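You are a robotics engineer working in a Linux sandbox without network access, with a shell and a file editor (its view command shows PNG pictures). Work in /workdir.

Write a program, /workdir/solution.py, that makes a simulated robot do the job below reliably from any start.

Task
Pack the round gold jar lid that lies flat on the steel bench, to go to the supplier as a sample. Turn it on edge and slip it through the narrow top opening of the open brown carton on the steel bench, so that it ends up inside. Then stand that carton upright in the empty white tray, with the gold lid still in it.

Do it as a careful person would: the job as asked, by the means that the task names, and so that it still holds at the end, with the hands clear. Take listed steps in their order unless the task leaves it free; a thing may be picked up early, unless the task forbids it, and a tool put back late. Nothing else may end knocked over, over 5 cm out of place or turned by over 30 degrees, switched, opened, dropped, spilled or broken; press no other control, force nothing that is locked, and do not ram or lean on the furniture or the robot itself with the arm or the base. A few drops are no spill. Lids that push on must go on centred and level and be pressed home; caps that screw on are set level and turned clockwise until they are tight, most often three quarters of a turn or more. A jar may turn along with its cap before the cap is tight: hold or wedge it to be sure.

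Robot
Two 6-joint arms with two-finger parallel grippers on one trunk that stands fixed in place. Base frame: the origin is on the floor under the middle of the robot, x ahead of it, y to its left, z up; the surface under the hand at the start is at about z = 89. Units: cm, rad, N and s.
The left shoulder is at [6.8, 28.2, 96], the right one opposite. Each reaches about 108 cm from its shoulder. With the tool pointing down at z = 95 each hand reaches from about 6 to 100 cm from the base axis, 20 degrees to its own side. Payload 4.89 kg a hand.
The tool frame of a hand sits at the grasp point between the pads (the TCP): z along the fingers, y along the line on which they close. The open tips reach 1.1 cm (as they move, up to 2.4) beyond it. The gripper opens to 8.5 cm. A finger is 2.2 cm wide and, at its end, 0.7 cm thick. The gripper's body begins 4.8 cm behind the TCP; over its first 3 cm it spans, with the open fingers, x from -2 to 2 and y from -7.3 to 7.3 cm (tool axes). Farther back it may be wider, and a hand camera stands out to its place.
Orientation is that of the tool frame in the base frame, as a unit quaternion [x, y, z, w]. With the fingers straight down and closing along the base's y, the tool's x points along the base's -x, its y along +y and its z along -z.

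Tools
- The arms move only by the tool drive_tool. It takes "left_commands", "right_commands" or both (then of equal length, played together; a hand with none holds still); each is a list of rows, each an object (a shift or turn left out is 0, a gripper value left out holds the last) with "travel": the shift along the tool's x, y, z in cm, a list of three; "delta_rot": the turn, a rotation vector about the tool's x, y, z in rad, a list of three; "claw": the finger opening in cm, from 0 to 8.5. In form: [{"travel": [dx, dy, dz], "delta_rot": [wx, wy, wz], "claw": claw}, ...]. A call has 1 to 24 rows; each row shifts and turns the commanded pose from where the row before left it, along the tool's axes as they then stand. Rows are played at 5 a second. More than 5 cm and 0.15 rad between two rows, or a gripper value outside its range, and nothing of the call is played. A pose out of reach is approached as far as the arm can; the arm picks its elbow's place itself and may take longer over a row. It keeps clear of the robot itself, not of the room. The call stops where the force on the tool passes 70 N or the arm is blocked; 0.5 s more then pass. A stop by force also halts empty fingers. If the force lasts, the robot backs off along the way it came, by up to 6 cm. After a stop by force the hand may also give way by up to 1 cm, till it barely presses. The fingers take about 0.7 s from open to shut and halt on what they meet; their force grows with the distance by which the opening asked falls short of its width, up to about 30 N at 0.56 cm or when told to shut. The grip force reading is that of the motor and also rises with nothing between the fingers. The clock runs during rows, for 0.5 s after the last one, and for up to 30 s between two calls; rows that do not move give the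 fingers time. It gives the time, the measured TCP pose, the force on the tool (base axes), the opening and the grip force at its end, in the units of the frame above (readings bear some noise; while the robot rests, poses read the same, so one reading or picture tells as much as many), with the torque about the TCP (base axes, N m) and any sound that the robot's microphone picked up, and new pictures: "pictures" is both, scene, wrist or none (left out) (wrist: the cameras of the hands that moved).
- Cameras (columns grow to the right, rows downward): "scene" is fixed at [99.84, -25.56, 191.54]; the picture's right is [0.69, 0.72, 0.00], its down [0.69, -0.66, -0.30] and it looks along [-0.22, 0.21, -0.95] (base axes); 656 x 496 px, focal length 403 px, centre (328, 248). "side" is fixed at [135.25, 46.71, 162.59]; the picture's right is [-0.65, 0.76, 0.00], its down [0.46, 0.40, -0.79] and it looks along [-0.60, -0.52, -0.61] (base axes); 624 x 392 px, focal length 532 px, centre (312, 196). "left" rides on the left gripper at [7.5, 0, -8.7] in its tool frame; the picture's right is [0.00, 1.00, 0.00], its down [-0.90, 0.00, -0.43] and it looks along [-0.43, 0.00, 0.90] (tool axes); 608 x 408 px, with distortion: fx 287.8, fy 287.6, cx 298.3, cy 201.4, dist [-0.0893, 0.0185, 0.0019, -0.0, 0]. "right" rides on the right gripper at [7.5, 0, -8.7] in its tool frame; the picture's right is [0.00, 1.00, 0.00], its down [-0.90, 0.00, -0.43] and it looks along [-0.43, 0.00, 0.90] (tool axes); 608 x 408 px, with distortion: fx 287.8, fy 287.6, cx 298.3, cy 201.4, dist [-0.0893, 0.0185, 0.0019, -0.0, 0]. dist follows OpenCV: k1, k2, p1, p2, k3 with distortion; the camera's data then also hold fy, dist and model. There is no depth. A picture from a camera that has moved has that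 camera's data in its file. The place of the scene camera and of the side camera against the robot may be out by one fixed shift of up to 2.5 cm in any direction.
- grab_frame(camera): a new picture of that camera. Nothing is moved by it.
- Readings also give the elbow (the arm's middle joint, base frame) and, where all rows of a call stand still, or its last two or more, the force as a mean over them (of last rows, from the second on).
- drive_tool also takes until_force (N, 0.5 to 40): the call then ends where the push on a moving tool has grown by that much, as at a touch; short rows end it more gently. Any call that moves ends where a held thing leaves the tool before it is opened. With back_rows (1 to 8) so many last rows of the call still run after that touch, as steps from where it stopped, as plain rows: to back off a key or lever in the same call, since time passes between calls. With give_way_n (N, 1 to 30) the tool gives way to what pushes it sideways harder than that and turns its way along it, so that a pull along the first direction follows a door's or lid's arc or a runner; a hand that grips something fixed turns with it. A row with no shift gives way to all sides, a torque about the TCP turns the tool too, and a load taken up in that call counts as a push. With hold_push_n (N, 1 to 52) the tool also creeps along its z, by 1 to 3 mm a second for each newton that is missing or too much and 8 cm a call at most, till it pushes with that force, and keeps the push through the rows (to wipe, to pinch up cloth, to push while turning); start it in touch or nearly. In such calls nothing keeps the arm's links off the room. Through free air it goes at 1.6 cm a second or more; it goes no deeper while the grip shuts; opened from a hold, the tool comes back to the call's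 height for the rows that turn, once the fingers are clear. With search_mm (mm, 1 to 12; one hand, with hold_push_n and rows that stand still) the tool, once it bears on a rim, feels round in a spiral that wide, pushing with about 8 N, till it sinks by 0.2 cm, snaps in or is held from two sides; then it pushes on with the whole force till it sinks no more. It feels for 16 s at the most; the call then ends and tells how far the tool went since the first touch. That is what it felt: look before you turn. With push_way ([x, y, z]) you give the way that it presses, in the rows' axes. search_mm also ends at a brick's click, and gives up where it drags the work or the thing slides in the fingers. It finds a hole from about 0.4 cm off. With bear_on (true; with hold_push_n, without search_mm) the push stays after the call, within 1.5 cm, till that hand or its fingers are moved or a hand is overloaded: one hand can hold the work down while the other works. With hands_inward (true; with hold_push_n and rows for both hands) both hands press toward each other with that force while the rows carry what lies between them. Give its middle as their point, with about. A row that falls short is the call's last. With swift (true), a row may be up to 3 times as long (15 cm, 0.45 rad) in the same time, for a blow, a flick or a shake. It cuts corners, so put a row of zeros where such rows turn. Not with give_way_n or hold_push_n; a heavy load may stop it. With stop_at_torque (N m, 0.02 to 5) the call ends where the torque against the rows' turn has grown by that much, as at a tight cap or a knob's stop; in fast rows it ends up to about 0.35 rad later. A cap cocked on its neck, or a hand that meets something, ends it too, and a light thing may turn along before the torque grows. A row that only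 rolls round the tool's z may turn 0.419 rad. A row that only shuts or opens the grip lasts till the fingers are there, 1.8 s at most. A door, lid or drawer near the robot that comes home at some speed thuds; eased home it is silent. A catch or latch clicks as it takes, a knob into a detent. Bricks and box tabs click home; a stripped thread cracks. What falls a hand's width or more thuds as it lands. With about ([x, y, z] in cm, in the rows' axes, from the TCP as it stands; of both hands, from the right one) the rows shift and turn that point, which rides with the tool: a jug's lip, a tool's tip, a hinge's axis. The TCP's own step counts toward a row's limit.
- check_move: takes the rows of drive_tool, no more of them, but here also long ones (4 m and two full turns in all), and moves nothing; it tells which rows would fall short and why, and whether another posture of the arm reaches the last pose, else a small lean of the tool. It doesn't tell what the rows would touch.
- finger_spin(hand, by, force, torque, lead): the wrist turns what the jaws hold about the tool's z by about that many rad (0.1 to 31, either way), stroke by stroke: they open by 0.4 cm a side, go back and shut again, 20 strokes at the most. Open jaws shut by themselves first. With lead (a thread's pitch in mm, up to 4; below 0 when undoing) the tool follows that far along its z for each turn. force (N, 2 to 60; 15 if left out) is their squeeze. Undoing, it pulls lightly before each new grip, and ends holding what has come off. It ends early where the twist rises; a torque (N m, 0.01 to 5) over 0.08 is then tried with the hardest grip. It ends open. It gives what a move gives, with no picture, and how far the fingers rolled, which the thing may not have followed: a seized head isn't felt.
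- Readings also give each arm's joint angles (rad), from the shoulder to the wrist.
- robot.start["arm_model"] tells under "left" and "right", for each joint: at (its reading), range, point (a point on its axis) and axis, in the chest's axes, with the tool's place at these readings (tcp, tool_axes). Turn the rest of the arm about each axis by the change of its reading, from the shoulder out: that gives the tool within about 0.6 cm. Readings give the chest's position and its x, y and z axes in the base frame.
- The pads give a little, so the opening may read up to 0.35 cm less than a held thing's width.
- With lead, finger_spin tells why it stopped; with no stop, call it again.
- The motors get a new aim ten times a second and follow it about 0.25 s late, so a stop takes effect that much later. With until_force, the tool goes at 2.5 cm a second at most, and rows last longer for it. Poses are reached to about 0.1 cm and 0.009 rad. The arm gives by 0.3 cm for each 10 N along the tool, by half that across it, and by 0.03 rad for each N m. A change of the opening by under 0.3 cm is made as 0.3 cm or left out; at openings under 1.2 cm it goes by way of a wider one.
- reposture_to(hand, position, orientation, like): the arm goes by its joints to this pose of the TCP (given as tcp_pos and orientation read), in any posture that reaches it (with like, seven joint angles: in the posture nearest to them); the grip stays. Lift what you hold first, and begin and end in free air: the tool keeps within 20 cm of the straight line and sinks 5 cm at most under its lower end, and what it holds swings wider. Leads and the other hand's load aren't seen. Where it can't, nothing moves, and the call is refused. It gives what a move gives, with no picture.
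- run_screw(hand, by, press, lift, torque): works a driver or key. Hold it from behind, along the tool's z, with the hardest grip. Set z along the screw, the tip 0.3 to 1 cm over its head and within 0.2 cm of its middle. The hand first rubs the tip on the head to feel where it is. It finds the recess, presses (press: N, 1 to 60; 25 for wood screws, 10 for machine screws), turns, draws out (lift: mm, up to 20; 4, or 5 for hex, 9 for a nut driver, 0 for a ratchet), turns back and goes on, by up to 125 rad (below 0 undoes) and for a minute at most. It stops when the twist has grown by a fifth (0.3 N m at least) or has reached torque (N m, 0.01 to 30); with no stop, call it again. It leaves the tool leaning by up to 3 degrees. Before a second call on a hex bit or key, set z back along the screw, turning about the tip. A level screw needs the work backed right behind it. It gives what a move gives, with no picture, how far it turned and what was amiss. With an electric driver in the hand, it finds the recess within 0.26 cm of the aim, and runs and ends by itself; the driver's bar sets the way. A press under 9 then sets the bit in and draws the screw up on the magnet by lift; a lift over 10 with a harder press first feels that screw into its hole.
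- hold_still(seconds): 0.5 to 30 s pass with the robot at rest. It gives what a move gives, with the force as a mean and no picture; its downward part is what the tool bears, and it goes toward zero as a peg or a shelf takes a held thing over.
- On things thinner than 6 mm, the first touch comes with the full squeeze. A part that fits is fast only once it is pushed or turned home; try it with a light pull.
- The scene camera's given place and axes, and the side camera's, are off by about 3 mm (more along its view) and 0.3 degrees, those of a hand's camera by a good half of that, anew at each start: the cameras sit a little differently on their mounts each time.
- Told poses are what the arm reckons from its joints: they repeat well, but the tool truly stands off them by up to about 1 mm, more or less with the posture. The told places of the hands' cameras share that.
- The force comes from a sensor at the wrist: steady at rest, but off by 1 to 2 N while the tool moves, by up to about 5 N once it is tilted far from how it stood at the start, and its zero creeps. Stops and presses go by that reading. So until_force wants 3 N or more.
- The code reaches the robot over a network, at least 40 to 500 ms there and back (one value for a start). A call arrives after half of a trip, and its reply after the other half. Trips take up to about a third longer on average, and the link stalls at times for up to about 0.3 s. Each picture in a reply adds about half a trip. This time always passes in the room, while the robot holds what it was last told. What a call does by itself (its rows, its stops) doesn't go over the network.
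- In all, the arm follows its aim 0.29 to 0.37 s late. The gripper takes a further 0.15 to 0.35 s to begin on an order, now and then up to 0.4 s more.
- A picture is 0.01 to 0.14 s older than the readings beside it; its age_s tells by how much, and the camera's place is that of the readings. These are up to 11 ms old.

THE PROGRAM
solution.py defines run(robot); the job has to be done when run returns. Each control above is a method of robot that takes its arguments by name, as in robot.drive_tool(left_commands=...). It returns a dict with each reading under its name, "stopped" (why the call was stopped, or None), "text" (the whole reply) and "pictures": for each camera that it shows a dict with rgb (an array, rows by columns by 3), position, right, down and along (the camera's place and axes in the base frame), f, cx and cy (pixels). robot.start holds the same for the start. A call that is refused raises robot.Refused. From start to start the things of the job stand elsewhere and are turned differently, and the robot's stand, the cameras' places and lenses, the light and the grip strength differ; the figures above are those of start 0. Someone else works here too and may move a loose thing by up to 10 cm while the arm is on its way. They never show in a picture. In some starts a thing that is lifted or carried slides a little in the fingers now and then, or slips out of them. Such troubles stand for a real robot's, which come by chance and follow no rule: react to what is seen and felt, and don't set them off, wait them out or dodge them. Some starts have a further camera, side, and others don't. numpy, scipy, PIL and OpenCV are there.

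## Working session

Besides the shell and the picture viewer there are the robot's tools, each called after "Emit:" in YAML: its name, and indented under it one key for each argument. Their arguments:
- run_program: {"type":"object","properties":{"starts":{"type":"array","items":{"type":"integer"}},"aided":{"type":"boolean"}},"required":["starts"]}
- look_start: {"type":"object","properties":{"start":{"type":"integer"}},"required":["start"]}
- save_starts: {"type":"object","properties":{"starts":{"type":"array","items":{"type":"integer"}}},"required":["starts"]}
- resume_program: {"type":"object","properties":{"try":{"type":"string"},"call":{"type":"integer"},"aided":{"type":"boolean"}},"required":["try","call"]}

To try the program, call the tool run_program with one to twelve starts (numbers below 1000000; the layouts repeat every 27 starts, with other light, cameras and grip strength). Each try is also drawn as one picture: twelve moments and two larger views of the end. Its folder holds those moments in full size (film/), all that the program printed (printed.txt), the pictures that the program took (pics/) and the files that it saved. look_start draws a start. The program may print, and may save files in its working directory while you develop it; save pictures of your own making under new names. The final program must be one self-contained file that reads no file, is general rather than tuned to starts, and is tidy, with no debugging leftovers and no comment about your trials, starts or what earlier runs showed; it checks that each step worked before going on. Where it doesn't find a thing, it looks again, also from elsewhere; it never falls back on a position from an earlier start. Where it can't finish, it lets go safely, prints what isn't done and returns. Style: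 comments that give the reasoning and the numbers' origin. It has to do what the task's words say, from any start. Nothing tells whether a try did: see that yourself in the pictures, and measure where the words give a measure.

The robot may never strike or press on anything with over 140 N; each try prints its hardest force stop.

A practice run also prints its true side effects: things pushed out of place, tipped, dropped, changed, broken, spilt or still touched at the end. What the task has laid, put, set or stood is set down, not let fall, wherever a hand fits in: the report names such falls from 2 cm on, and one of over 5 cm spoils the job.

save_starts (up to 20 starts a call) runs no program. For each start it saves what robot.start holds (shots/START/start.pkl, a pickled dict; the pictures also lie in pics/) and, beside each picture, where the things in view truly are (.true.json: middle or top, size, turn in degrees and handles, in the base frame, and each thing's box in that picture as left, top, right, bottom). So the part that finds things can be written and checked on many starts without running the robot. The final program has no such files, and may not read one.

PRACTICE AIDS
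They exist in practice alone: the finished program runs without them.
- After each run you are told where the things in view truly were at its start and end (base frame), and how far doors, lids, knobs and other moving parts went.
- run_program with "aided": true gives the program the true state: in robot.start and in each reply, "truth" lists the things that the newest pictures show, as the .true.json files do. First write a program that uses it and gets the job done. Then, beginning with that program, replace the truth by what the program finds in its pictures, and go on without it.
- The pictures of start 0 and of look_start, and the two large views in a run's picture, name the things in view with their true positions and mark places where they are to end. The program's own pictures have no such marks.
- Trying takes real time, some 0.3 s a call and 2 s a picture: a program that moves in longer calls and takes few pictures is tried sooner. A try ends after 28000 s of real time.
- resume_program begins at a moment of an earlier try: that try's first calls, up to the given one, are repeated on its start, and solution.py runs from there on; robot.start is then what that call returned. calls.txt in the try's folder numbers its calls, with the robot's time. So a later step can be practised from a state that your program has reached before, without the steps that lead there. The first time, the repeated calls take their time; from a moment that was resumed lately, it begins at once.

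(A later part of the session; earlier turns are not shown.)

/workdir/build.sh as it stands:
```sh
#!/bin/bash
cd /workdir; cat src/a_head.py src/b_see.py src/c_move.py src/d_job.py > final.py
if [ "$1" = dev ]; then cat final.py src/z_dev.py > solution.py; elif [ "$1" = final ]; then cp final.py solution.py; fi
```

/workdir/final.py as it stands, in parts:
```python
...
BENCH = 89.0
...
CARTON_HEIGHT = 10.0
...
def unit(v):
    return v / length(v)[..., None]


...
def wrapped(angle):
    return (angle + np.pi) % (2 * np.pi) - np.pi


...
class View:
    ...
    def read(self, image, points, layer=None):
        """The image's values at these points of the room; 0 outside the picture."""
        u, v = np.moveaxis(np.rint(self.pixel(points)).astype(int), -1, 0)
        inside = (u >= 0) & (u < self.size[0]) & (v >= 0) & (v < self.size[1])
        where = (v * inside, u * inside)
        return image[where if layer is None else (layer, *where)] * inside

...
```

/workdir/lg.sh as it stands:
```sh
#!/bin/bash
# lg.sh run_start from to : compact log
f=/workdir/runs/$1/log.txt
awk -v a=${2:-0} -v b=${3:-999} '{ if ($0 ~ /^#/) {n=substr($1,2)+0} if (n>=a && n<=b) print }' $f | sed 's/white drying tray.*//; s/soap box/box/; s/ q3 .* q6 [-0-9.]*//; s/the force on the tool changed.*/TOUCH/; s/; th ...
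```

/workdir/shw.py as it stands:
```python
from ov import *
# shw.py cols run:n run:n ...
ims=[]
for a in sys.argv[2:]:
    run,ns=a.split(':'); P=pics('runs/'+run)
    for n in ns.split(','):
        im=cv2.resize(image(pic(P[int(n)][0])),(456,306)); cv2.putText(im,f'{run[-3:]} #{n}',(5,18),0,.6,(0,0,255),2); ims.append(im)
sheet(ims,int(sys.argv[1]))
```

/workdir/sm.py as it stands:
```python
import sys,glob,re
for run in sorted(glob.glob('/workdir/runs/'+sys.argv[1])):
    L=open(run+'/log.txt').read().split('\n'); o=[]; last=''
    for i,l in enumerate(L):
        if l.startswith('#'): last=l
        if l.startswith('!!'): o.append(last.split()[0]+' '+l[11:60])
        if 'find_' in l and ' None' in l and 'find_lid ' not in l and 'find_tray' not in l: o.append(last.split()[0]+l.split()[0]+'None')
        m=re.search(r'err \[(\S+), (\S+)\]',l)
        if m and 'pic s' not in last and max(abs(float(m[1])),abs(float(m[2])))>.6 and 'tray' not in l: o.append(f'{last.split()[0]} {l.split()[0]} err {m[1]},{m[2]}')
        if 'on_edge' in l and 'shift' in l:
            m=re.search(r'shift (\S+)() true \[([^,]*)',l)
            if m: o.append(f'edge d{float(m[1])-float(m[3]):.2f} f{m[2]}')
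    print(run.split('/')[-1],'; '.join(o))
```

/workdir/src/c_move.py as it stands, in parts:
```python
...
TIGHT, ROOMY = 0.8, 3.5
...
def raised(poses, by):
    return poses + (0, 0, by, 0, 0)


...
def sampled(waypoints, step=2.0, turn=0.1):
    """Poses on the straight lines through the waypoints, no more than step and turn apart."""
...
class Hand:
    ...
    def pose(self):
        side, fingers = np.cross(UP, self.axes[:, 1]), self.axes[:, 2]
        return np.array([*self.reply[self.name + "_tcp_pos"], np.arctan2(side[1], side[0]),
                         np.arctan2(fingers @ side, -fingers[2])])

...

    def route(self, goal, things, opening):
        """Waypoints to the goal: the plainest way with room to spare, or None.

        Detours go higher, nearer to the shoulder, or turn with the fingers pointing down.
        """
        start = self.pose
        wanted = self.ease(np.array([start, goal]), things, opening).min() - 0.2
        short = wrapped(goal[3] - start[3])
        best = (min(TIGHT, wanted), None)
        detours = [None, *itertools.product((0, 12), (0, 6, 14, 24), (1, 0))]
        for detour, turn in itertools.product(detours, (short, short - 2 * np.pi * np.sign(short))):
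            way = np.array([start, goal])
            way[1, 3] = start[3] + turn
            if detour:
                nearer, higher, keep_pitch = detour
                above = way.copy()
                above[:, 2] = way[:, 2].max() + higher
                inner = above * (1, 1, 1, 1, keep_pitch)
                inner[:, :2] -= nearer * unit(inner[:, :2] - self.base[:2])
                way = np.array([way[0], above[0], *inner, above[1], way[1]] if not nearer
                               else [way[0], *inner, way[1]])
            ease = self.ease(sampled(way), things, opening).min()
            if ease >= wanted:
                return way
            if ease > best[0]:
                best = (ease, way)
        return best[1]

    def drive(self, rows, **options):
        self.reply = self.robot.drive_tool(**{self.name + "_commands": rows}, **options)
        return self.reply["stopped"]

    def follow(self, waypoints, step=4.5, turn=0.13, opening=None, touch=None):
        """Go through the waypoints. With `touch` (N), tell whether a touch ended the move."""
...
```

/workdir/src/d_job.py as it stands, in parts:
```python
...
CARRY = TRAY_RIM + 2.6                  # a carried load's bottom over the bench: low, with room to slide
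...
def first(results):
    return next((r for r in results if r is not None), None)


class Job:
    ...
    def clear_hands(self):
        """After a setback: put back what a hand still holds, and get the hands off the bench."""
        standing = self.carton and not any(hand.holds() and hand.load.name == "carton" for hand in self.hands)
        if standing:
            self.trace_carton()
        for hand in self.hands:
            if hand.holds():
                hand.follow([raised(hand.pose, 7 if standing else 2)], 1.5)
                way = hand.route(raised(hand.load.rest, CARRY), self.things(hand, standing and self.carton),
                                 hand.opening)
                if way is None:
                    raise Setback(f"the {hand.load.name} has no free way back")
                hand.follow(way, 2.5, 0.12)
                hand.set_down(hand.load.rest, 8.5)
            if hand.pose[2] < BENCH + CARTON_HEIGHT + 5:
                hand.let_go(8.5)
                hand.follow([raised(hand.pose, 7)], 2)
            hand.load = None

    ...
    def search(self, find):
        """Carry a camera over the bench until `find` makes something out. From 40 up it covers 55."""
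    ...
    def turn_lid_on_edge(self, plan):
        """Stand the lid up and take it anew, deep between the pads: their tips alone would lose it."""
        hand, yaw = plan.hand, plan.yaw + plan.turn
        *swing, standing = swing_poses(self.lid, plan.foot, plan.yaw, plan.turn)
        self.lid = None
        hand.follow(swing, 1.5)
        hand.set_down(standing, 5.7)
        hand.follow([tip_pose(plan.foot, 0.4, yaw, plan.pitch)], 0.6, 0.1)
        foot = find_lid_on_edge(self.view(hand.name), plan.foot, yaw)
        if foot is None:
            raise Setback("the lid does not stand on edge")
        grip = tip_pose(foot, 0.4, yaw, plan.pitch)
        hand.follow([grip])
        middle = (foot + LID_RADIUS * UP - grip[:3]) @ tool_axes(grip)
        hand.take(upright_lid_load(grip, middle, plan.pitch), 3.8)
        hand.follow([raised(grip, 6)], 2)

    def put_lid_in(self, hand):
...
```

```bash
cd /workdir && ./lg.sh 019_start300 14 48; python3 sm.py '019*' | cut -c1-300
```

```text
#14 t24.1 left n3 p[77.9, 25.7, 93.17] o7.04 g0.1 F[-0.5, 0.1, 1.3]   
#15 pic left
    find_lid [78.1, 24.8, 89.0] 
#16 pic scene
    find_tray [96.7, -28.2, 91.1] y139 
#17 pic scene
    find_carton [61.66, 6.11, 99.0] y-122 f0.59 gold 0.00 
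#18 t27.0 left n4 p[77.95, 25.96, 91.56] o7.04 g0.1 F[-1.0, -0.2, 1.0]   
#19 t29.0 left n7 p[77.91, 25.95, 90.75] o7.04 g0.0 F[-1.1, -0.4, 1.8]  stopped in row 7 (left hand): TOUCH
#20 t29.9 left n1 p[77.84, 25.8, 91.05] o7.04 g0.0 F[-0.5, -0.1, 0.6]   
#21 t32.3 left n3 p[77.85, 25.81, 91.07] o4.74 g25.1 F[-0.7, -0.2, 1.2]   
#22 t36.6 left n18 p[78.33, 23.42, 93.95] o4.74 g24.6 F[-0.8, 0.4, -0.6]   
#23 t38.9 left n9 p[78.34, 23.4, 92.23] o4.74 g26.0 F[-0.4, -0.1, -0.3]  stopped in row 9 (left hand): TOUCH
#24 t40.5 left n3 p[78.33, 23.41, 92.24] o5.73 g0.0 F[-0.7, -0.2, -0.1]   
#25 t42.4 left n6 p[78.07, 24.79, 91.57] o5.73 g0.1 F[0.0, 0.2, 0.5]   
#26 pic left
    find_lid_on_edge [78.1, 24.5, 89.0] shift 0.30 true 
#27 t43.5 left n1 p[78.07, 24.49, 91.55] o5.73 g0.0 F[-0.8, 0.3, 0.3]   
#28 t45.7 left n3 p[78.07, 24.49, 91.54] o4.67 g24.8 F[-0.4, -0.1, 0.1]   
#29 t47.0 left n3 p[78.06, 24.5, 97.53] o4.67 g25.3 F[-0.6, 0.2, 0.1]   
>> put the lid in 2 ('left', 'side -1.0', 'pitch 0.0', 'ease 3.5')
#30 t52.5 left n24 p[63.0, 6.99, 108.22] o4.64 g24.9 F[-0.6, -0.1, 0.2]   
#31 t53.3 left n1 p[62.21, 6.15, 108.31] o4.64 g25.0 F[-0.1, -0.1, 0.6]   
#32 pic left
    find_held_lid [0.3, 0.05, 0.09] up -89
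!! SETBACK the lid has turned between the fingers
#33 pic scene
    find_carton None
#34 pic right
    find_carton [62.29, 6.18, 99.0] y-121 f0.57 gold 0.00 
#35 t56.5 left n5 p[62.13, 6.09, 115.32] o4.64 g25.0 F[-0.5, 0.0, -0.4]   
#36 t61.1 left n20 p[78.08, 24.53, 96.37] o4.64 g24.1 F[-0.6, 0.0, 0.1]   
#37 t65.8 left n20 p[78.14, 24.55, 91.2] o4.64 g24.5 F[-0.8, 0.2, 1.8]  stopped in row 20 (left hand): TOUCH
#38 t67.6 left n3 p[78.14, 24.56, 91.2] o8.51 g0.0 F[-0.4, 0.2, 1.1]   
#39 t68.9 left n3 p[78.14, 24.56, 91.2] o8.51 g0.1 F[-0.4, 0.2, 1.2]   
#40 t70.3 left n4 p[78.06, 24.58, 98.17] o8.51 g0.1 F[-0.3, 0.4, 0.4]   
#41 t74.6 left n18 p[53.86, 44.97, 127.87] o8.51 g0.2 F[-0.1, 0.5, -0.2]   
#42 pic scene
#43 pic right
#44 pic left
#45 pic side
    find_tray [96.7, -28.2, 91.1] y139 
    find_tray [96.8, -27.7, 91.1] y139 
    find_carton [61.64, 6.08, 99.0] y-122 f0.59 gold 0.00 
    find_lid [77.15, 23.3, 89.0] 
>> look into the carton 84 ('right', 'ease 3.5')
#46 t82.7 right n14 p[61.68, 12.04, 108.18] o8.51 g0.1 F[-0.2, 0.5, -0.5]   
#47 pic right
    find_carton [62.29, 5.98, 99.0] y-122 f0.54 gold 0.00 
>> take the lid 20 ('left', 'yaw 4.6', 'foot [77.2, 23.3, 89.0]', 'turn 0.0', 'pitch 0.0', 'ease 3.5')
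#48 t88.1 right n14 p[54.13, -44.88, 127.83] o8.51 g0.1 F[-0.3, 0.0, -0.6]   
019_start300 #32 the lid has turned between the fingers; #33find_cartonNone; #69 the lid is not between the fingers; #97 the lid is not to be seen; #125 the lid is not to be seen; #153 the lid is not to be seen; #181 the lid is not to be seen; #209 the lid is not to be seen; #237 the lid is not to b
019_start311 #23find_lid_on_edgeNone; #23 the lid does not stand on edge; #54 the lid is not between the fingers; #85 the lid is not between the fingers; #106 the lid is not between the fingers
019_start312 
019_start313 
019_start314 
019_start315 
019_start316 
019_start317 
019_start318 
019_start319 
019_start320 
019_start321 #29 the lid has turned between the fingers; #63 the lid is not between the fingers
```

```bash
cd /workdir && ./lg.sh 019_start321 14 50; echo; grep -B8 SETBACK runs/019_start311/log.txt | cut -c1-100 | grep -v "find_\|pic"
```

```text
#14 pic scene
    find_tray [85.2, -31.2, 91.1] y-4 
#15 pic scene
    find_carton [48.31, 21.55, 99.0] y-137 f0.49 gold 0.00 
#16 t29.0 left n4 p[64.99, 24.57, 91.56] o7.05 g0.0 F[6.7, 1.2, 0.5]   
#17 t31.1 left n7 p[64.98, 24.54, 90.79] o7.05 g0.0 F[6.1, 1.1, 1.0]  stopped in row 7 (left hand): TOUCH
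#18 t32.4 left n1 p[64.99, 24.55, 91.13] o7.05 g0.1 F[6.5, 0.8, -0.3]   
#19 t35.2 left n3 p[64.99, 24.54, 91.14] o4.71 g38.2 F[6.4, 0.9, 0.0]   
#20 t39.8 left n18 p[65.1, 21.27, 93.97] o4.71 g38.3 F[-0.8, -0.9, 0.4]   
#21 t42.2 left n9 p[65.09, 21.27, 92.47] o4.71 g37.9 F[-0.9, -0.7, 1.5]  stopped in row 8 (left hand): TOUCH
#22 t44.2 left n3 p[65.09, 21.27, 92.47] o5.67 g0.1 F[-1.4, -0.8, 0.6]   
#23 t46.4 left n6 p[64.91, 22.64, 91.52] o5.67 g0.1 F[0.2, -0.3, -0.1]   
#24 pic left
    find_lid_on_edge [64.87, 22.85, 89.0] shift -0.20 true 
#25 t48.3 left n1 p[64.82, 22.8, 91.52] o5.67 g0.1 F[0.3, -0.9, -0.2]   
#26 t50.9 left n3 p[64.81, 22.81, 91.51] o4.68 g38.6 F[0.4, -0.8, 0.1]   
#27 t52.7 left n4 p[64.89, 22.91, 97.52] o4.68 g37.9 F[0.3, -0.6, -0.9]   
>> put the lid in 2 ('left', 'side 1.0', 'pitch 0.0', 'ease 3.5')
#28 t56.1 left n12 p[48.59, 20.36, 108.24] o4.68 g37.9 F[0.5, -0.5, -0.8]   
#29 pic left
    find_held_lid [0.43, -0.11, 0.22] up -85
!! SETBACK the lid has turned between the fingers
#30 pic scene
    find_carton [48.33, 21.59, 99.0] y-137 f0.51 gold 0.00 
#31 t59.8 left n5 p[48.6, 20.37, 115.28] o4.68 g37.8 F[0.4, -1.2, -0.7]   
#32 t63.8 left n15 p[64.87, 22.8, 96.34] o4.68 g37.9 F[0.2, -0.1, 0.0]   
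#33 t68.6 left n20 p[64.9, 22.83, 91.24] o4.68 g37.6 F[0.6, -0.3, 0.1]  stopped in row 20 (left hand): TOUCH
#34 t70.6 left n3 p[64.9, 22.83, 91.25] o8.52 g0.1 F[0.4, -0.6, 0.1]   
#35 t72.2 left n3 p[64.9, 22.83, 91.25] o8.52 g0.1 F[0.2, -0.6, -0.2]   
#36 t73.9 left n4 p[64.87, 22.83, 98.24] o8.52 g0.1 F[0.6, -0.6, -1.2]   
#37 t78.5 left n18 p[54.07, 44.93, 128.04] o8.52 g0.0 F[0.8, -1.5, -0.5]   
#38 pic scene
#39 pic right
#40 pic left
#41 pic side
    find_tray [85.1, -31.2, 91.1] y-3 
    find_tray [84.5, -31.8, 91.1] y-3 
    find_carton [48.35, 21.57, 99.0] y-137 f0.49 gold 0.00 
    find_lid [64.9, 23.35, 89.0] 
>> look into the carton 78 ('left', 'ease 3.5')
#42 t86.3 left n8 p[49.91, 15.63, 108.27] o8.52 g0.0 F[0.0, 0.1, -0.8]   
#43 pic left
    find_carton [48.62, 20.37, 99.0] y-135 f0.64 gold 0.00 
>> take the lid 29 ('left', 'yaw 4.9', 'foot [64.9, 23.4, 89.0]', 'turn 0.0', 'pitch 0.0', 'ease 3.5')
#44 t94.3 left n24 p[63.6, 26.9, 108.39] o7.05 g0.1 F[6.4, 1.0, 0.0]   
#45 t96.1 left n4 p[64.21, 27.33, 99.11] o7.05 g0.1 F[6.4, 0.4, -0.3]   
#46 pic left
    find_lid [65.2, 22.2, 89.0] 
>> take the lid 29 ('left', 'yaw 4.9', 'foot [65.2, 22.2, 89.0]', 'turn 0.0', 'pitch 0.0', 'ease 3.5')
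#47 t98.7 left n1 p[64.5, 26.26, 99.19] o7.05 g0.0 F[6.3, 0.7, -0.4]   
#48 pic left
    find_lid [65.2, 22.2, 89.0] 
#49 t100.9 left n3 p[65.02, 23.27, 93.16] o7.05 g0.1 F[6.8, 1.1, -0.2]   
#50 pic left
    find_lid [65.2, 22.15, 89.0] 

#17 t26.0 left n1 p[68.02, 21.15, 91.07] o7.04 g0.1 F[1.5, 1.0, 1.5] q3 1.787 q6 1.215   
#18 t28.6 left n3 p[68.02, 21.15, 91.08] o4.68 g39.3 F[1.2, 1.1, 1.6] q3 1.787 q6 1.215   
#19 t33.0 left n18 p[68.03, 18.67, 93.98] o4.68 g40.2 F[-0.5, 0.8, 0.8] q3 1.332 q6 1.981   
#20 t35.2 left n9 p[68.03, 18.66, 92.45] o4.68 g39.8 F[-0.6, 0.5, 1.1] q3 1.353 q6 1.981  stopped in
#21 t37.0 left n3 p[68.02, 18.66, 92.45] o5.76 g0.1 F[-0.3, 0.7, 0.7] q3 1.353 q6 1.981   
#22 t39.0 left n6 p[67.97, 20.01, 91.56] o5.76 g0.1 F[0.5, 0.2, 0.2] q3 1.574 q6 1.749   
!! SETBACK the lid does not stand on edge
--
#49 t85.9 left n6 p[67.61, 16.92, 91.55] o5.76 g0.0 F[-0.1, 0.3, 0.5] q3 1.543 q6 1.789   
#51 t87.4 left n1 p[67.49, 16.8, 91.54] o5.76 g0.1 F[0.3, 0.1, 0.9] q3 1.548 q6 1.798   
#52 t89.3 left n3 p[67.49, 16.79, 91.54] o4.68 g32.6 F[0.5, -0.1, 0.9] q3 1.548 q6 1.798   
#53 t90.7 left n3 p[67.43, 16.81, 97.52] o4.12 g1.6 F[0.8, -0.1, -0.2] q3 1.463 q6 1.787   
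>> put the lid in 2 ('left', 'side 1.0', 'pitch 0.0', 'ease 3.5')
#54 t91.4 left n11 p[67.29, 16.82, 97.63] o3.76 g0.1 F[0.4, 0.2, -0.3] q3 1.464 q6 1.78  stopped in 
!! SETBACK the lid is not between the fingers
--
#80 t137.0 left n6 p[67.71, 20.86, 91.61] o5.76 g0.0 F[-0.1, -0.3, 0.0] q3 1.585 q6 1.731   
#82 t138.4 left n1 p[67.6, 20.87, 91.41] o5.76 g0.0 F[-0.8, -0.2, -0.1] q3 1.59 q6 1.731   
#83 t140.4 left n3 p[67.6, 20.88, 91.42] o4.6 g40.1 F[-0.5, 0.0, 0.1] q3 1.592 q6 1.728   
#84 t141.9 left n4 p[67.65, 20.82, 97.51] o4.6 g39.8 F[0.1, 0.3, -0.2] q3 1.504 q6 1.733   
>> put the lid in 2 ('left', 'side 1.0', 'pitch 0.0', 'ease 3.5')
#85 t144.1 left n11 p[57.19, 19.92, 103.42] o3.84 g0.2 F[0.1, 0.2, 0.1] q3 1.693 q6 1.063 thud stopp
!! SETBACK the lid is not between the fingers
--
#102 t168.4 left n4 p[58.51, 16.14, 91.54] o7.04 g0.1 F[0.9, 1.0, 1.9] q3 1.602 q6 0.616   
#103 t170.4 left n7 p[58.42, 16.16, 90.77] o7.04 g0.4 F[1.4, 1.4, 3.3] q3 1.618 q6 0.623  stopped in
#104 t171.4 left n1 p[58.44, 16.17, 91.05] o7.04 g0.1 F[1.2, 1.3, 1.8] q3 1.609 q6 0.616   
#105 t173.9 left n3 p[58.44, 16.16, 91.06] o4.72 g40.5 F[1.0, 1.2, 1.7] q3 1.609 q6 0.614   
#106 t175.7 left n24 p[60.05, 18.97, 94.31] o3.8 g0.1 F[1.1, 1.1, 1.7] q3 1.524 q6 0.567  stopped in
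!! SETBACK the lid is not between the fingers
```

```bash
cd /workdir && ./lg.sh 019_start300 56 80; ./lg.sh 019_start321 54 70;  python3 shw.py 3 019_start300:26,32 019_start321:24,29 019_start311:23
```

```text
#56 pic scene
    find_carton [61.66, 6.1, 99.0] y-122 f0.59 gold 0.00 
#57 t98.7 left n4 p[78.01, 24.87, 91.57] o7.04 g0.0 F[-1.5, -0.4, 1.8]   
#58 t100.9 left n8 p[78.0, 24.85, 90.75] o7.04 g0.7 F[-1.6, -0.4, 2.2]  stopped in row 8 (left hand): TOUCH
#59 t101.8 left n1 p[77.91, 24.79, 91.08] o7.04 g0.0 F[-1.1, -0.8, 0.4]   
#60 t104.2 left n3 p[77.92, 24.8, 91.08] o4.67 g25.7 F[-1.0, -0.6, 0.2]   
#61 t108.5 left n18 p[78.41, 22.4, 94.03] o4.67 g25.1 F[-1.3, 0.0, -1.0]   
#62 t110.7 left n9 p[78.35, 22.43, 92.28] o4.67 g25.6 F[-1.5, -0.2, 0.5]  stopped in row 8 (left hand): TOUCH
#63 t112.4 left n3 p[78.35, 22.43, 92.28] o5.73 g0.1 F[-1.3, 0.3, -0.7]   
#64 t115.1 left n6 p[78.05, 23.81, 91.43] o5.73 g0.0 F[-0.4, 0.3, 0.5]   
#65 pic left
    find_lid_on_edge [78.1, 23.8, 89.0] shift 0.00 true 
#66 t117.0 left n1 p[78.13, 23.87, 91.61] o5.73 g0.1 F[0.2, 0.0, 0.0]   
#67 t119.3 left n3 p[78.13, 23.87, 91.63] o4.67 g25.7 F[0.1, 0.1, 0.1]   
#68 t120.6 left n3 p[78.04, 23.81, 97.54] o4.67 g26.3 F[0.4, -0.2, 0.2]   
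>> put the lid in 2 ('left', 'side -1.0', 'pitch 0.0', 'ease 3.5')
#69 t125.2 left n24 p[65.97, 10.06, 108.34] o3.55 g0.1 F[-0.6, 0.1, 0.2] thud stopped in row 21 (left hand): the held thing left the tool
!! SETBACK the lid is not between the fingers
#70 pic scene
    find_carton [61.44, 5.75, 99.0] y-121 f0.47 gold 0.00 
#71 t128.7 left n10 p[53.99, 44.99, 128.05] o3.84 g0.0 F[-0.2, -0.1, 0.1] thud, thud  
#72 pic scene
#73 pic right
#74 pic left
#75 pic side
    find_tray [96.7, -28.3, 91.1] y139 
    find_tray [96.8, -27.7, 91.1] y138 
    find_carton [61.47, 5.82, 99.0] y-120 f0.59 gold 0.00 
    find_lid None
>> look into the carton 84 ('left', 'ease 3.5')
#76 t135.3 left n12 p[64.51, 0.34, 108.34] o8.51 g0.1 F[-0.7, 0.2, 0.3]   
#77 pic left
    find_carton [61.92, 5.86, 99.0] y-119 f0.63 gold 0.00 
#78 t139.0 left n12 p[53.94, 45.16, 127.75] o8.51 g0.0 F[0.4, -0.6, 0.0]   
#79 pic scene
#80 pic right
#54 t107.4 left n7 p[65.0, 23.23, 90.8] o7.05 g0.1 F[6.2, 1.0, 0.9]  stopped in row 7 (left hand): TOUCH
#55 t108.6 left n1 p[64.97, 23.22, 91.08] o7.05 g0.0 F[6.2, 0.6, -0.5]   
#56 t111.2 left n3 p[64.98, 23.22, 91.1] o4.68 g38.3 F[6.1, 0.8, -0.2]   
#57 t115.8 left n18 p[65.49, 20.8, 94.07] o4.68 g38.3 F[-1.2, -1.1, 0.1]   
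#58 t118.2 left n9 p[65.44, 20.81, 92.52] o4.68 g38.5 F[-0.9, -1.0, 0.7]  stopped in row 8 (left hand): TOUCH
#59 t120.2 left n3 p[65.43, 20.81, 92.52] o5.67 g0.0 F[-1.1, -1.3, -0.2]   
#60 t122.4 left n6 p[65.22, 22.15, 91.53] o5.67 g0.0 F[0.1, -0.6, -0.4]   
#61 pic left
    find_lid_on_edge [65.1, 22.79, 89.0] shift -0.60 true 
#62 t124.2 left n1 p[65.13, 22.84, 91.53] o5.67 g0.1 F[0.6, -1.1, -1.1]   
#63 t126.2 left n3 p[65.14, 22.84, 91.52] o3.81 g0.0 F[0.6, -1.0, -1.1]   
!! SETBACK the lid is not between the fingers
#64 pic scene
    find_carton [48.6, 21.57, 99.0] y-137 f0.49 gold 0.00 
#65 t129.5 left n3 p[65.14, 22.84, 91.52] o8.52 g0.1 F[0.6, -0.9, -1.0]   
#66 t131.3 left n4 p[65.06, 22.85, 98.52] o8.52 g0.1 F[0.1, -0.6, -1.3]   
#67 t135.9 left n18 p[54.17, 44.83, 128.11] o8.52 g0.1 F[0.7, -1.0, -1.5]   
#68 pic scene
#69 pic right
#70 pic left
```

View /workdir/v/a.png

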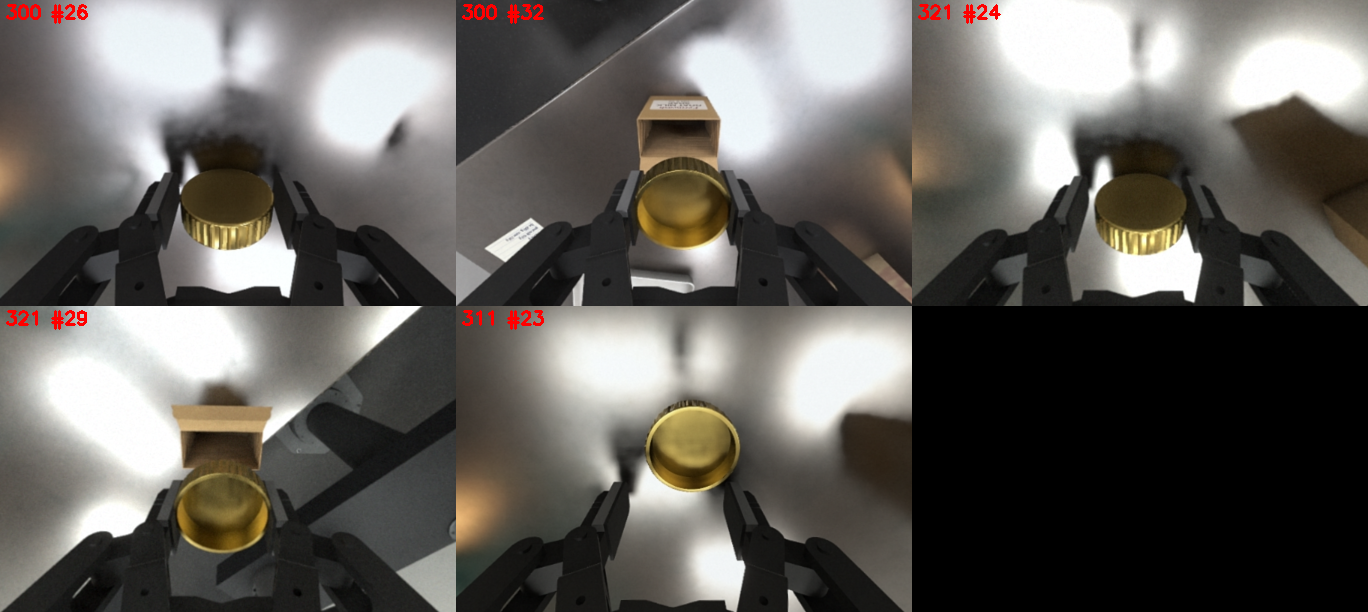

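```bash
cd /workdir && cat > t_ev.py <<'E'
import sys,glob,re,os,numpy as np
for run in sorted(glob.glob('runs/'+sys.argv[1])):
    if not os.path.exists(run+'/log.txt'): continue
    L=open(run+'/log.txt').read().split('\n'); out=[]; held=None; kind='low'; prev=None; lastp=None
    for i,l in enumerate(L):
        if 'find_lid_on_edge [' in l: kind='DEEP'
        if 'find_lid_on_edge None' in l: out.append('toppled')
        if l.startswith('>> take the lid'): kind='low'
        if l.startswith('>> shift the lid'): kind='top'
        m=re.search(r'find_held_lid (\[.*\]) up (\S+)',l)
        if m and held and (abs(float(m[2]))>33 or np.linalg.norm(eval(m[1]))>1): held['n']+=f' moved{m[1]}{m[2]}'
        m=re.match(r'#(\d+) t(\S+) (\w+) n\d+ p(\[.*?\]) o(\S+) g(\S+)',l)
        if not m: continue
        t,p,o,g=float(m[2]),eval(m[4]),float(m[5]),float(m[6])
        h=abs(o-4.7)<.3 and g>5
        if h and not held: held=dict(t=t,o=o,g=g,n='',k=kind,lo=o,gl=g)
        elif h: held['lo']=o; held['gl']=g
        elif held and m[3]==prev:
            s=f"{held['k']} o{held['o']} g{held['g']:.0f}"
            if abs(held['lo']-held['o'])>.02 or abs(held['gl']-held['g'])>2.5: s+=f">o{held['lo']} g{held['gl']:.0f}"
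            s+=held['n']
            if o<4.4:
                nxt=next((re.search(r'find_lid (\[.*?\]|None)',x)[1] for x in L[i:] if re.search(r'find_lid (\[|N)',x)),'')
                d=np.linalg.norm(np.subtract(eval(nxt)[:2],p[:2])).round(0) if nxt.startswith('[') else nxt
                s+=f" OUT#{m[1]} +{t-held['t']:.0f}s h{p[2]-89:.0f} d{d}"
            out.append(s); held=None
        prev=m[3]
    print(run[5:].replace('start',''),' | '.join(out))
E
python3 t_ev.py '01[1-9]*'
```

```text
011_200 low o4.72 g40 | DEEP o4.68 g35
011_201 low o4.72 g21 | DEEP o4.68 g25
011_202 low o4.67 g22 | DEEP o4.67 g23
011_203 low o4.72 g42 | DEEP o4.64 g40 OUT#26 +1s h9 d10.0 | low o4.72 g34 | DEEP o4.68 g41
011_204 low o4.72 g29 | DEEP o4.64 g24
011_205 low o4.69 g33 | DEEP o4.69 g32
011_206 low o4.65 g24 OUT#18 +3s h5 d3.0 | low o4.71 g20>o4.67 g19 | DEEP o4.65 g23
011_207 low o4.64 g40 | DEEP o4.64 g32
011_208 low o4.71 g34 | DEEP o4.68 g34
011_209 low o4.69 g37 | DEEP o4.69 g30
011_210 low o4.68 g42 | DEEP o4.68 g33>o4.68 g40
011_211 low o4.73 g27 | DEEP o4.68 g28
012_212 low o4.71 g38 | DEEP o4.65 g38 | low o4.68 g37 | DEEP o4.65 g38
012_213 low o4.72 g21>o4.72 g27 | DEEP o4.64 g27
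012_214 low o4.67 g42 | DEEP o4.64 g34 | low o4.71 g42 | DEEP o4.67 g42
012_215 low o4.68 g30 | DEEP o4.68 g30 | low o4.68 g30 | DEEP o4.68 g30
012_217 low o4.68 g39 | DEEP o4.68 g38
012_219 low o4.64 g38 | toppled | low o4.72 g37 | DEEP o4.64 g38 | low o4.72 g37 | DEEP o4.64 g27
012_221 low o4.71 g29>o4.67 g28 | toppled | low o4.71 g25 | DEEP o4.67 g30
012_223 low o4.72 g24 | DEEP o4.67 g30
015_212 low o4.68 g37 | DEEP o4.68 g37
015_213 low o4.67 g26 | DEEP o4.64 g26
015_216 low o4.73 g36>o4.68 g36 | DEEP o4.63 g29
015_219 low o4.72 g37 | DEEP o4.68 g37
015_221 low o4.71 g30>o4.67 g28 | DEEP o4.64 g29>o4.67 g30
015_223 low o4.72 g24 | DEEP o4.65 g29 OUT#32 +5s h19 d11.0 | low o4.67 g29 | DEEP o4.65 g30 OUT#60 +5s h19 d7.0 | low o4.72 g30 | low o4.67 g29 OUT#103 +4s h6 d2.0
017_223 low o4.67 g29 | DEEP o4.67 g24 OUT#28 +4s h19 d10.0 | low o4.67 g24 | DEEP o4.65 g30
017_237 top o4.68 g24 | low o4.68 g19 | DEEP o4.63 g23
017_242 top o4.72 g37 | low o4.72 g37 | DEEP o4.68 g30
017_243 low o4.72 g38 | DEEP o4.68 g31
018_300 low o4.74 g25 | DEEP o4.64 g26>o4.67 g26 OUT#52 +31s h15 d4.0 | low o4.67 g25 | DEEP o4.64 g25 OUT#83 +1s h8 d6.0 | low o4.67 g26 OUT#107 +2s h5 d2.0 | low o4.67 g26 | DEEP o4.64 g26 OUT#137 +4s h19 d10.0 | low o4.64 g21 OUT#157 +2s h5 d1.0 | low o4.67 g26 | DEEP o4.67 g21>o4.67 g26
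018_301 low o4.67 g35 | DEEP o4.73 g29
018_302 low o4.72 g41 | DEEP o4.68 g41
018_303 low o4.68 g31 | DEEP o4.68 g37
018_304 low o4.68 g23 | DEEP o4.68 g23
018_305 low o4.73 g18 | DEEP o4.73 g22
018_306 low o4.68 g34 | DEEP o4.68 g34
018_307 low o4.67 g34 | DEEP o4.64 g33
018_308 low o4.68 g26 | DEEP o4.72 g22
018_309 low o4.72 g29 | DEEP o4.67 g29
018_310 low o4.73 g43 | DEEP o4.68 g43 OUT#28 +4s h19 d4.0 | low o4.73 g43 | DEEP o4.68 g43
018_311 low o4.68 g40 | DEEP o4.68 g41>o4.64 g34 | low o4.68 g40 | DEEP o4.64 g40 | low o4.72 g40 | DEEP o4.68 g40 OUT#141 +1s h8 d5.0 | low o4.68 g40 | DEEP o4.68 g40>o4.64 g39
019_300 low o4.74 g25 | DEEP o4.67 g25>o4.64 g24 moved[0.3, 0.05, 0.09]-89 | low o4.67 g26 | DEEP o4.67 g26 OUT#69 +6s h19 dNone
019_311 low o4.68 g39 | toppled | low o4.68 g40 | DEEP o4.68 g33 OUT#53 +1s h9 d5.0 | low o4.64 g40 | DEEP o4.6 g40 OUT#85 +4s h14 d5.0 | low o4.72 g40 OUT#106 +2s h5 d4.0 | low o4.68 g40 | DEEP o4.64 g40
019_312 low o4.64 g25 | DEEP o4.64 g24
019_313 low o4.72 g16 | DEEP o4.67 g20
019_314 low o4.62 g38 | DEEP o4.66 g38
019_315 low o4.72 g19 | DEEP o4.68 g23
019_316 low o4.68 g36 | DEEP o4.68 g32
019_317 low o4.72 g26 | DEEP o4.69 g26
019_318 low o4.68 g26 | DEEP o4.68 g21
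019_319 low o4.73 g38 | DEEP o4.68 g37
019_320 low o4.72 g29>o4.67 g35 | DEEP o4.67 g35
019_321 low o4.71 g38 | DEEP o4.68 g39 moved[0.43, -0.11, 0.22]-85 | low o4.68 g38 | low o4.71 g38 | DEEP o4.65 g38
```

```bash
cd /workdir && python3 shw.py 3 019_start321:61 019_start311:50,81 018_start311:138 018_start300:80 019_start300:65
```

```text
(no output)
```

View /workdir/v/a.png

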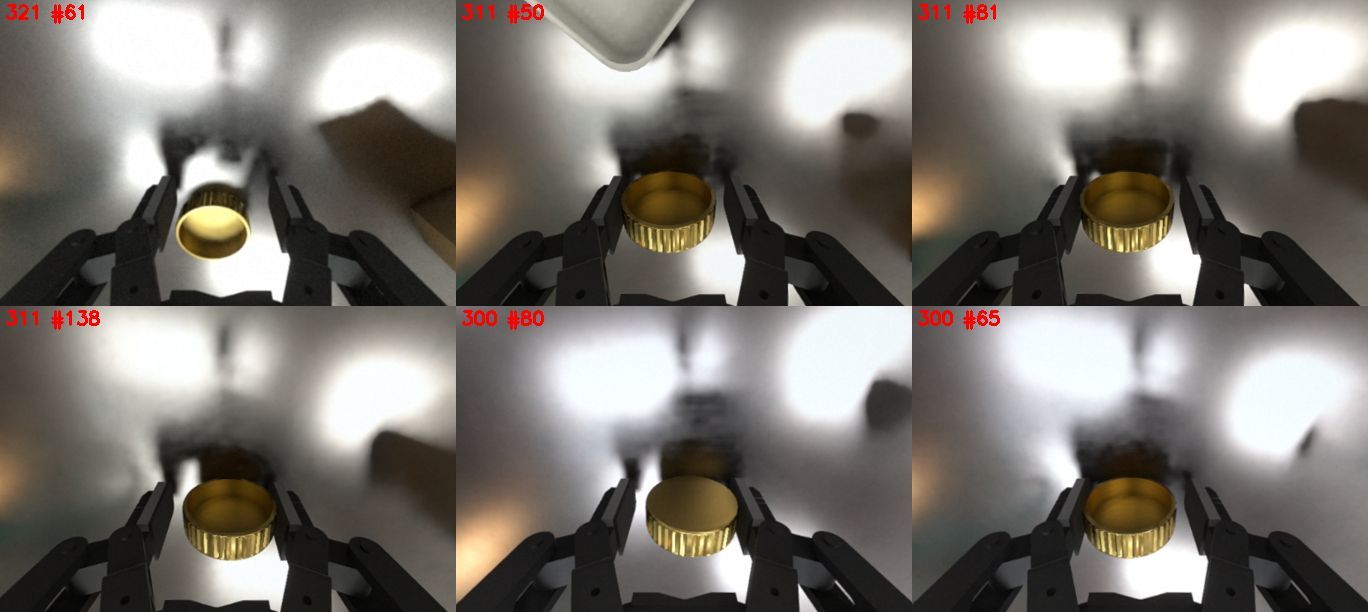

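```bash
cd /workdir && python3 - <<'E'
p='src/c_move.py'; s=open(p).read()
def rep(a,b):
    global s
    assert s.count(a)==1,(s.count(a),a)
    s=s.replace(a,b)
a=s.index('    def route(self'); b=s.index('    def drive(self')
s=s[:a]+'''    def ways(self, start, goal):
        """Waypoints from start to goal, the plainest way first.

        A load is kept low as far as may be: a lid that falls from the carton's height can roll
        off the bench. Detours go higher, nearer to the shoulder, or turn with the fingers down.
        """
        ends = np.array([start, goal])
        low, high = ends[ends[:, 2].argsort()]
        for share in (0.6, 0.45, 0.3, 0.15, 0) if self.load else ():
            yield np.array([start, [*(low + share * (high - low))[:2], low[2], *high[3:]], goal])
        yield ends
        for nearer, higher, keep_pitch in itertools.product((0, 12), (0, 6, 14, 24), (1, 0)):
            above = ends.copy()
            above[:, 2] = high[2] + higher
            inner = above * (1, 1, 1, 1, keep_pitch)
            inner[:, :2] -= nearer * unit(inner[:, :2] - self.base[:2])
            yield np.array([start, *inner, goal] if nearer else [start, above[0], *inner, above[1], goal])

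    def route(self, goal, things, opening):
        """The first way, round either side, that has as much room as its ends; else the roomiest, or None."""
        start = self.pose
        wanted = self.ease(np.array([start, goal]), things, opening).min() - 0.2
        short = wrapped(goal[3] - start[3])
        goals = [np.array([*goal[:3], start[3] + turn, goal[4]])
                 for turn in (short, short - 2 * np.pi * np.sign(short))]
        best = (min(TIGHT, wanted), None)
        for way in itertools.chain.from_iterable(zip(*(self.ways(start, goal) for goal in goals))):
            ease = self.ease(sampled(way), things, opening).min()
            if ease >= wanted:
                return way
            if ease > best[0]:
                best = (ease, way)
        return best[1]

'''+s[b:]
open(p,'w').write(s)
p='src/d_job.py'; s=open(p).read()
rep('''                hand.follow([raised(hand.pose, 7 if standing else 2)], 1.5)
''','''                # The lid first leaves the carton's mouth and flap; the carton only has to clear the tray.
                over_flap = BENCH + CARTON_HEIGHT + 9 - hand.pose[2]
                hand.follow([raised(hand.pose, np.clip(over_flap, 0.1, 7) if standing else 2)], 1.5)
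''')
rep("        hand.follow([raised(grip, 6)], 2)\n","        hand.follow([raised(grip, CARRY)], 2)\n")
open(p,'w').write(s)
E
./build.sh; cat t_plan2.py
```

```text
from t_plan import *
for i in range(27):
    j,s=job_for(i); t0=time.time(); o=f'{i:2d} '
    P=j.lid_plans(j.lid,j.carton); t1=time.time()
    if P:
        p=P[0]; h=p.hand; w=h.route(p.start,j.things(h,j.carton),7)
        o+=f'{h.name} n{len(P)} yaw {np.degrees(wrapped(p.yaw)):.0f} back {length(p.foot-j.lid):.0f} turn {p.turn} pitch {p.pitch} e{p.ease:.1f} way {None if w is None else len(w)} '
        put(h,tip_pose(p.foot,6.4,p.yaw+p.turn,p.pitch)); h.load=lid_load(None,np.array([0,0,.2])); D=j.drop_plans(h,j.carton,[p.pitch]); w=h.route(D[0].start,j.things(h,j.carton),4.7); h.load=None
        o+=f'drop side {D[0].side} e{D[0].ease:.1f} way {None if w is None else (len(w),len(sampled(w,2.5,.12)),round(w[:,2].max()))} '; put(h,h.park)
    else: o+='NO PICK '
    t2=time.time(); C=j.tray_plans(j.carton)
    if C: c=C[0]; o+=f'| {c.hand.name} {c.side} {c.lean} depth {j.tray.depth_inside(c.goal[:3]):.1f} turn {np.degrees(c.goal[3]-c.start[3]):.0f} e{c.ease:.1f}'
    else: o+='| NO CARRY'
    print(o,round(t1-t0,1),round(time.time()-t2,1))
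```

```bash
cd /workdir && sed -i 's/tip_pose(p.foot,6.4,/tip_pose(p.foot,5.2,/; s/round(w\[:,2\].max()))}/round(w[:,2].max()),"climb",round(length((w[-1]-w[-2])[:2])),"of",round(length((w[-1]-w[0])[:2])),"turn",round(w[-1,3]-w[0,3],1))}/' t_plan2.py && python3 t_plan2.py | cut -c1-190
```

```text
 0 left n7 yaw -80 back 5 turn -1.4 pitch -0.44 e3.5 way 2 drop side 1 e3.5 way (6, 13, 109, 'climb', 0, 'of', 16, 'turn', np.float64(-0.4)) | NO CARRY 0.3 0.1
 1 left n25 yaw -104 back 0 turn 0 pitch 0 e3.5 way 2 drop side 1 e3.5 way (3, 23, 108, 'climb', 19, 'of', 19, 'turn', np.float64(-1.4)) | right -1 0 depth 11.3 turn -20 e3.5 0.4 0.6
 2 left n33 yaw -112 back 5 turn 0.7 pitch 0 e3.5 way 2 drop side 1 e3.5 way (6, 22, 108, 'climb', 0, 'of', 18, 'turn', np.float64(-1.8)) | right -1 0 depth 11.3 turn -40 e3.5 0.4 0.5
 3 left n13 yaw -80 back 0 turn 0 pitch 0 e3.5 way 2 drop side -1 e3.5 way (6, 26, 108, 'climb', 0, 'of', 25, 'turn', np.float64(-2.3)) | right 1 0.26 depth 11.3 turn 0 e3.5 0.2 0.3
 4 left n19 yaw -80 back 0 turn -0.7 pitch -0.44 e3.5 way 2 drop side 1 e3.5 way (6, 22, 109, 'climb', 0, 'of', 23, 'turn', np.float64(-1.9)) | right -1 0 depth 11.3 turn 0 e3.5 0.2 0.3
 5 left n16 yaw -80 back 0 turn 0 pitch 0 e3.5 way 2 drop side -1 e3.5 way (6, 15, 108, 'climb', 0, 'of', 21, 'turn', np.float64(0.2)) | right -1 0 depth 11.3 turn 0 e3.5 0.3 0.5
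 6 left n15 yaw -112 back 10 turn -0.7 pitch 0 e3.5 way 2 drop side 1 e3.5 way (6, 15, 108, 'climb', 0, 'of', 18, 'turn', np.float64(-1.1)) | right -1 0 depth 9.0 turn 0 e1.6 0.5 0.2
 7 left n26 yaw -112 back 0 turn 0 pitch 0 e3.5 way 2 drop side -1 e3.5 way (6, 16, 108, 'climb', 0, 'of', 24, 'turn', np.float64(-1.2)) | right -1 0.26 depth 11.3 turn 0 e3.5 0.2 0.3
 8 left n19 yaw -96 back 0 turn 0 pitch 0 e3.5 way 2 drop side 1 e3.5 way (3, 22, 108, 'climb', 20, 'of', 29, 'turn', np.float64(-1.3)) | left -1 0 depth 11.3 turn 0 e3.5 0.4 1.3
 9 left n16 yaw -88 back 0 turn 0 pitch 0 e3.5 way 2 drop side 1 e3.5 way (3, 18, 108, 'climb', 21, 'of', 31, 'turn', np.float64(-0.8)) | right 1 0.26 depth 9.9 turn 100 e3.5 0.2 0.2
10 left n12 yaw -80 back 0 turn 0 pitch 0 e3.5 way 2 drop side 1 e3.5 way (3, 19, 108, 'climb', 14, 'of', 26, 'turn', np.float64(-1.2)) | right 1 0.26 depth 9.9 turn 120 e3.5 0.3 0.2
11 left n25 yaw -96 back 0 turn -0.7 pitch -0.44 e3.5 way 2 drop side 1 e3.5 way (6, 27, 109, 'climb', 0, 'of', 19, 'turn', np.float64(-2.4)) | right -1 0.26 depth 11.3 turn -20 e3.5 0.3 0.3
12 left n25 yaw -96 back 0 turn 0 pitch 0 e3.5 way 2 drop side 1 e3.5 way (3, 26, 108, 'climb', 27, 'of', 39, 'turn', np.float64(-1.5)) | right -1 0 depth 11.3 turn 0 e3.5 0.3 0.6
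13 left n49 yaw -104 back 5 turn 0 pitch 0 e3.5 way 2 drop side -1 e3.5 way (6, 14, 108, 'climb', 0, 'of', 19, 'turn', np.float64(-0.5)) | right -1 0 depth 11.3 turn 0 e3.5 0.7 0.4
14 left n15 yaw -88 back 0 turn 0 pitch 0 e3.5 way 2 drop side 1 e3.5 way (3, 21, 108, 'climb', 16, 'of', 19, 'turn', np.float64(-1.3)) | left -1 0 depth 11.3 turn 0 e3.5 0.2 1.3
15 left n17 yaw -88 back 0 turn -0.7 pitch 0 e3.4 way 2 drop side -1 e3.5 way (6, 15, 108, 'climb', 0, 'of', 17, 'turn', np.float64(-1.0)) | right -1 0 depth 11.3 turn 0 e3.5 0.3 0.5
16 left n22 yaw -104 back 0 turn 0 pitch 0 e3.5 way 2 drop side 1 e3.5 way (3, 16, 108, 'climb', 18, 'of', 18, 'turn', np.float64(-0.7)) | right 1 0 depth 11.3 turn 0 e2.2 0.5 0.3
17 left n18 yaw -64 back 0 turn 0 pitch 0 e3.5 way 2 drop side 1 e3.5 way (6, 18, 108, 'climb', 0, 'of', 18, 'turn', np.float64(-1.4)) | right 1 0 depth 11.3 turn 0 e3.5 0.3 0.5
18 left n16 yaw -96 back 0 turn 0 pitch 0 e3.4 way 6 drop side -1 e3.5 way (6, 13, 108, 'climb', 0, 'of', 15, 'turn', np.float64(-0.0)) | right -1 0.26 depth 11.3 turn 0 e3.5 0.4 0.4
19 left n18 yaw -96 back 0 turn 0 pitch 0 e3.5 way 2 drop side 1 e3.5 way (3, 20, 108, 'climb', 27, 'of', 39, 'turn', np.float64(-0.7)) | right 1 0 depth 11.3 turn 0 e3.5 0.3 0.8
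20 left n24 yaw -96 back 0 turn 0 pitch 0 e3.5 way 2 drop side 1 e3.5 way (3, 17, 108, 'climb', 24, 'of', 35, 'turn', np.float64(0.5)) | right 1 0 depth 11.3 turn 0 e3.5 0.4 0.3
21 NO PICK | left -1 0.26 depth 11.3 turn 0 e3.5 0.1 0.3
22 right n40 yaw 136 back 0 turn 0 pitch 0 e3.4 way 2 drop side -1 e3.5 way (3, 19, 108, 'climb', 14, 'of', 20, 'turn', np.float64(-1.1)) | right 1 0 depth 11.3 turn 0 e3.5 0.3 0.6
23 left n21 yaw -104 back 10 turn 0 pitch 0 e3.0 way 2 drop side 1 e3.5 way (4, 20, 108, 'climb', 12, 'of', 17, 'turn', np.float64(0.8)) | left -1 0.26 depth 11.3 turn 0 e3.5 0.5 0.6
24 left n28 yaw -88 back 0 turn 0 pitch 0 e3.5 way 2 drop side 1 e3.5 way (6, 13, 108, 'climb', 0, 'of', 17, 'turn', np.float64(0.7)) | right 1 0 depth 11.3 turn 0 e3.5 0.6 0.6
25 left n23 yaw -104 back 0 turn 0 pitch 0 e3.5 way 2 drop side -1 e3.5 way (6, 21, 108, 'climb', 0, 'of', 19, 'turn', np.float64(-1.7)) | right -1 0.52 depth 11.3 turn 0 e3.5 0.4 0.3
26 NO PICK | right 1 0.52 depth 11.3 turn 80 e3.4 0.2 0.3
```

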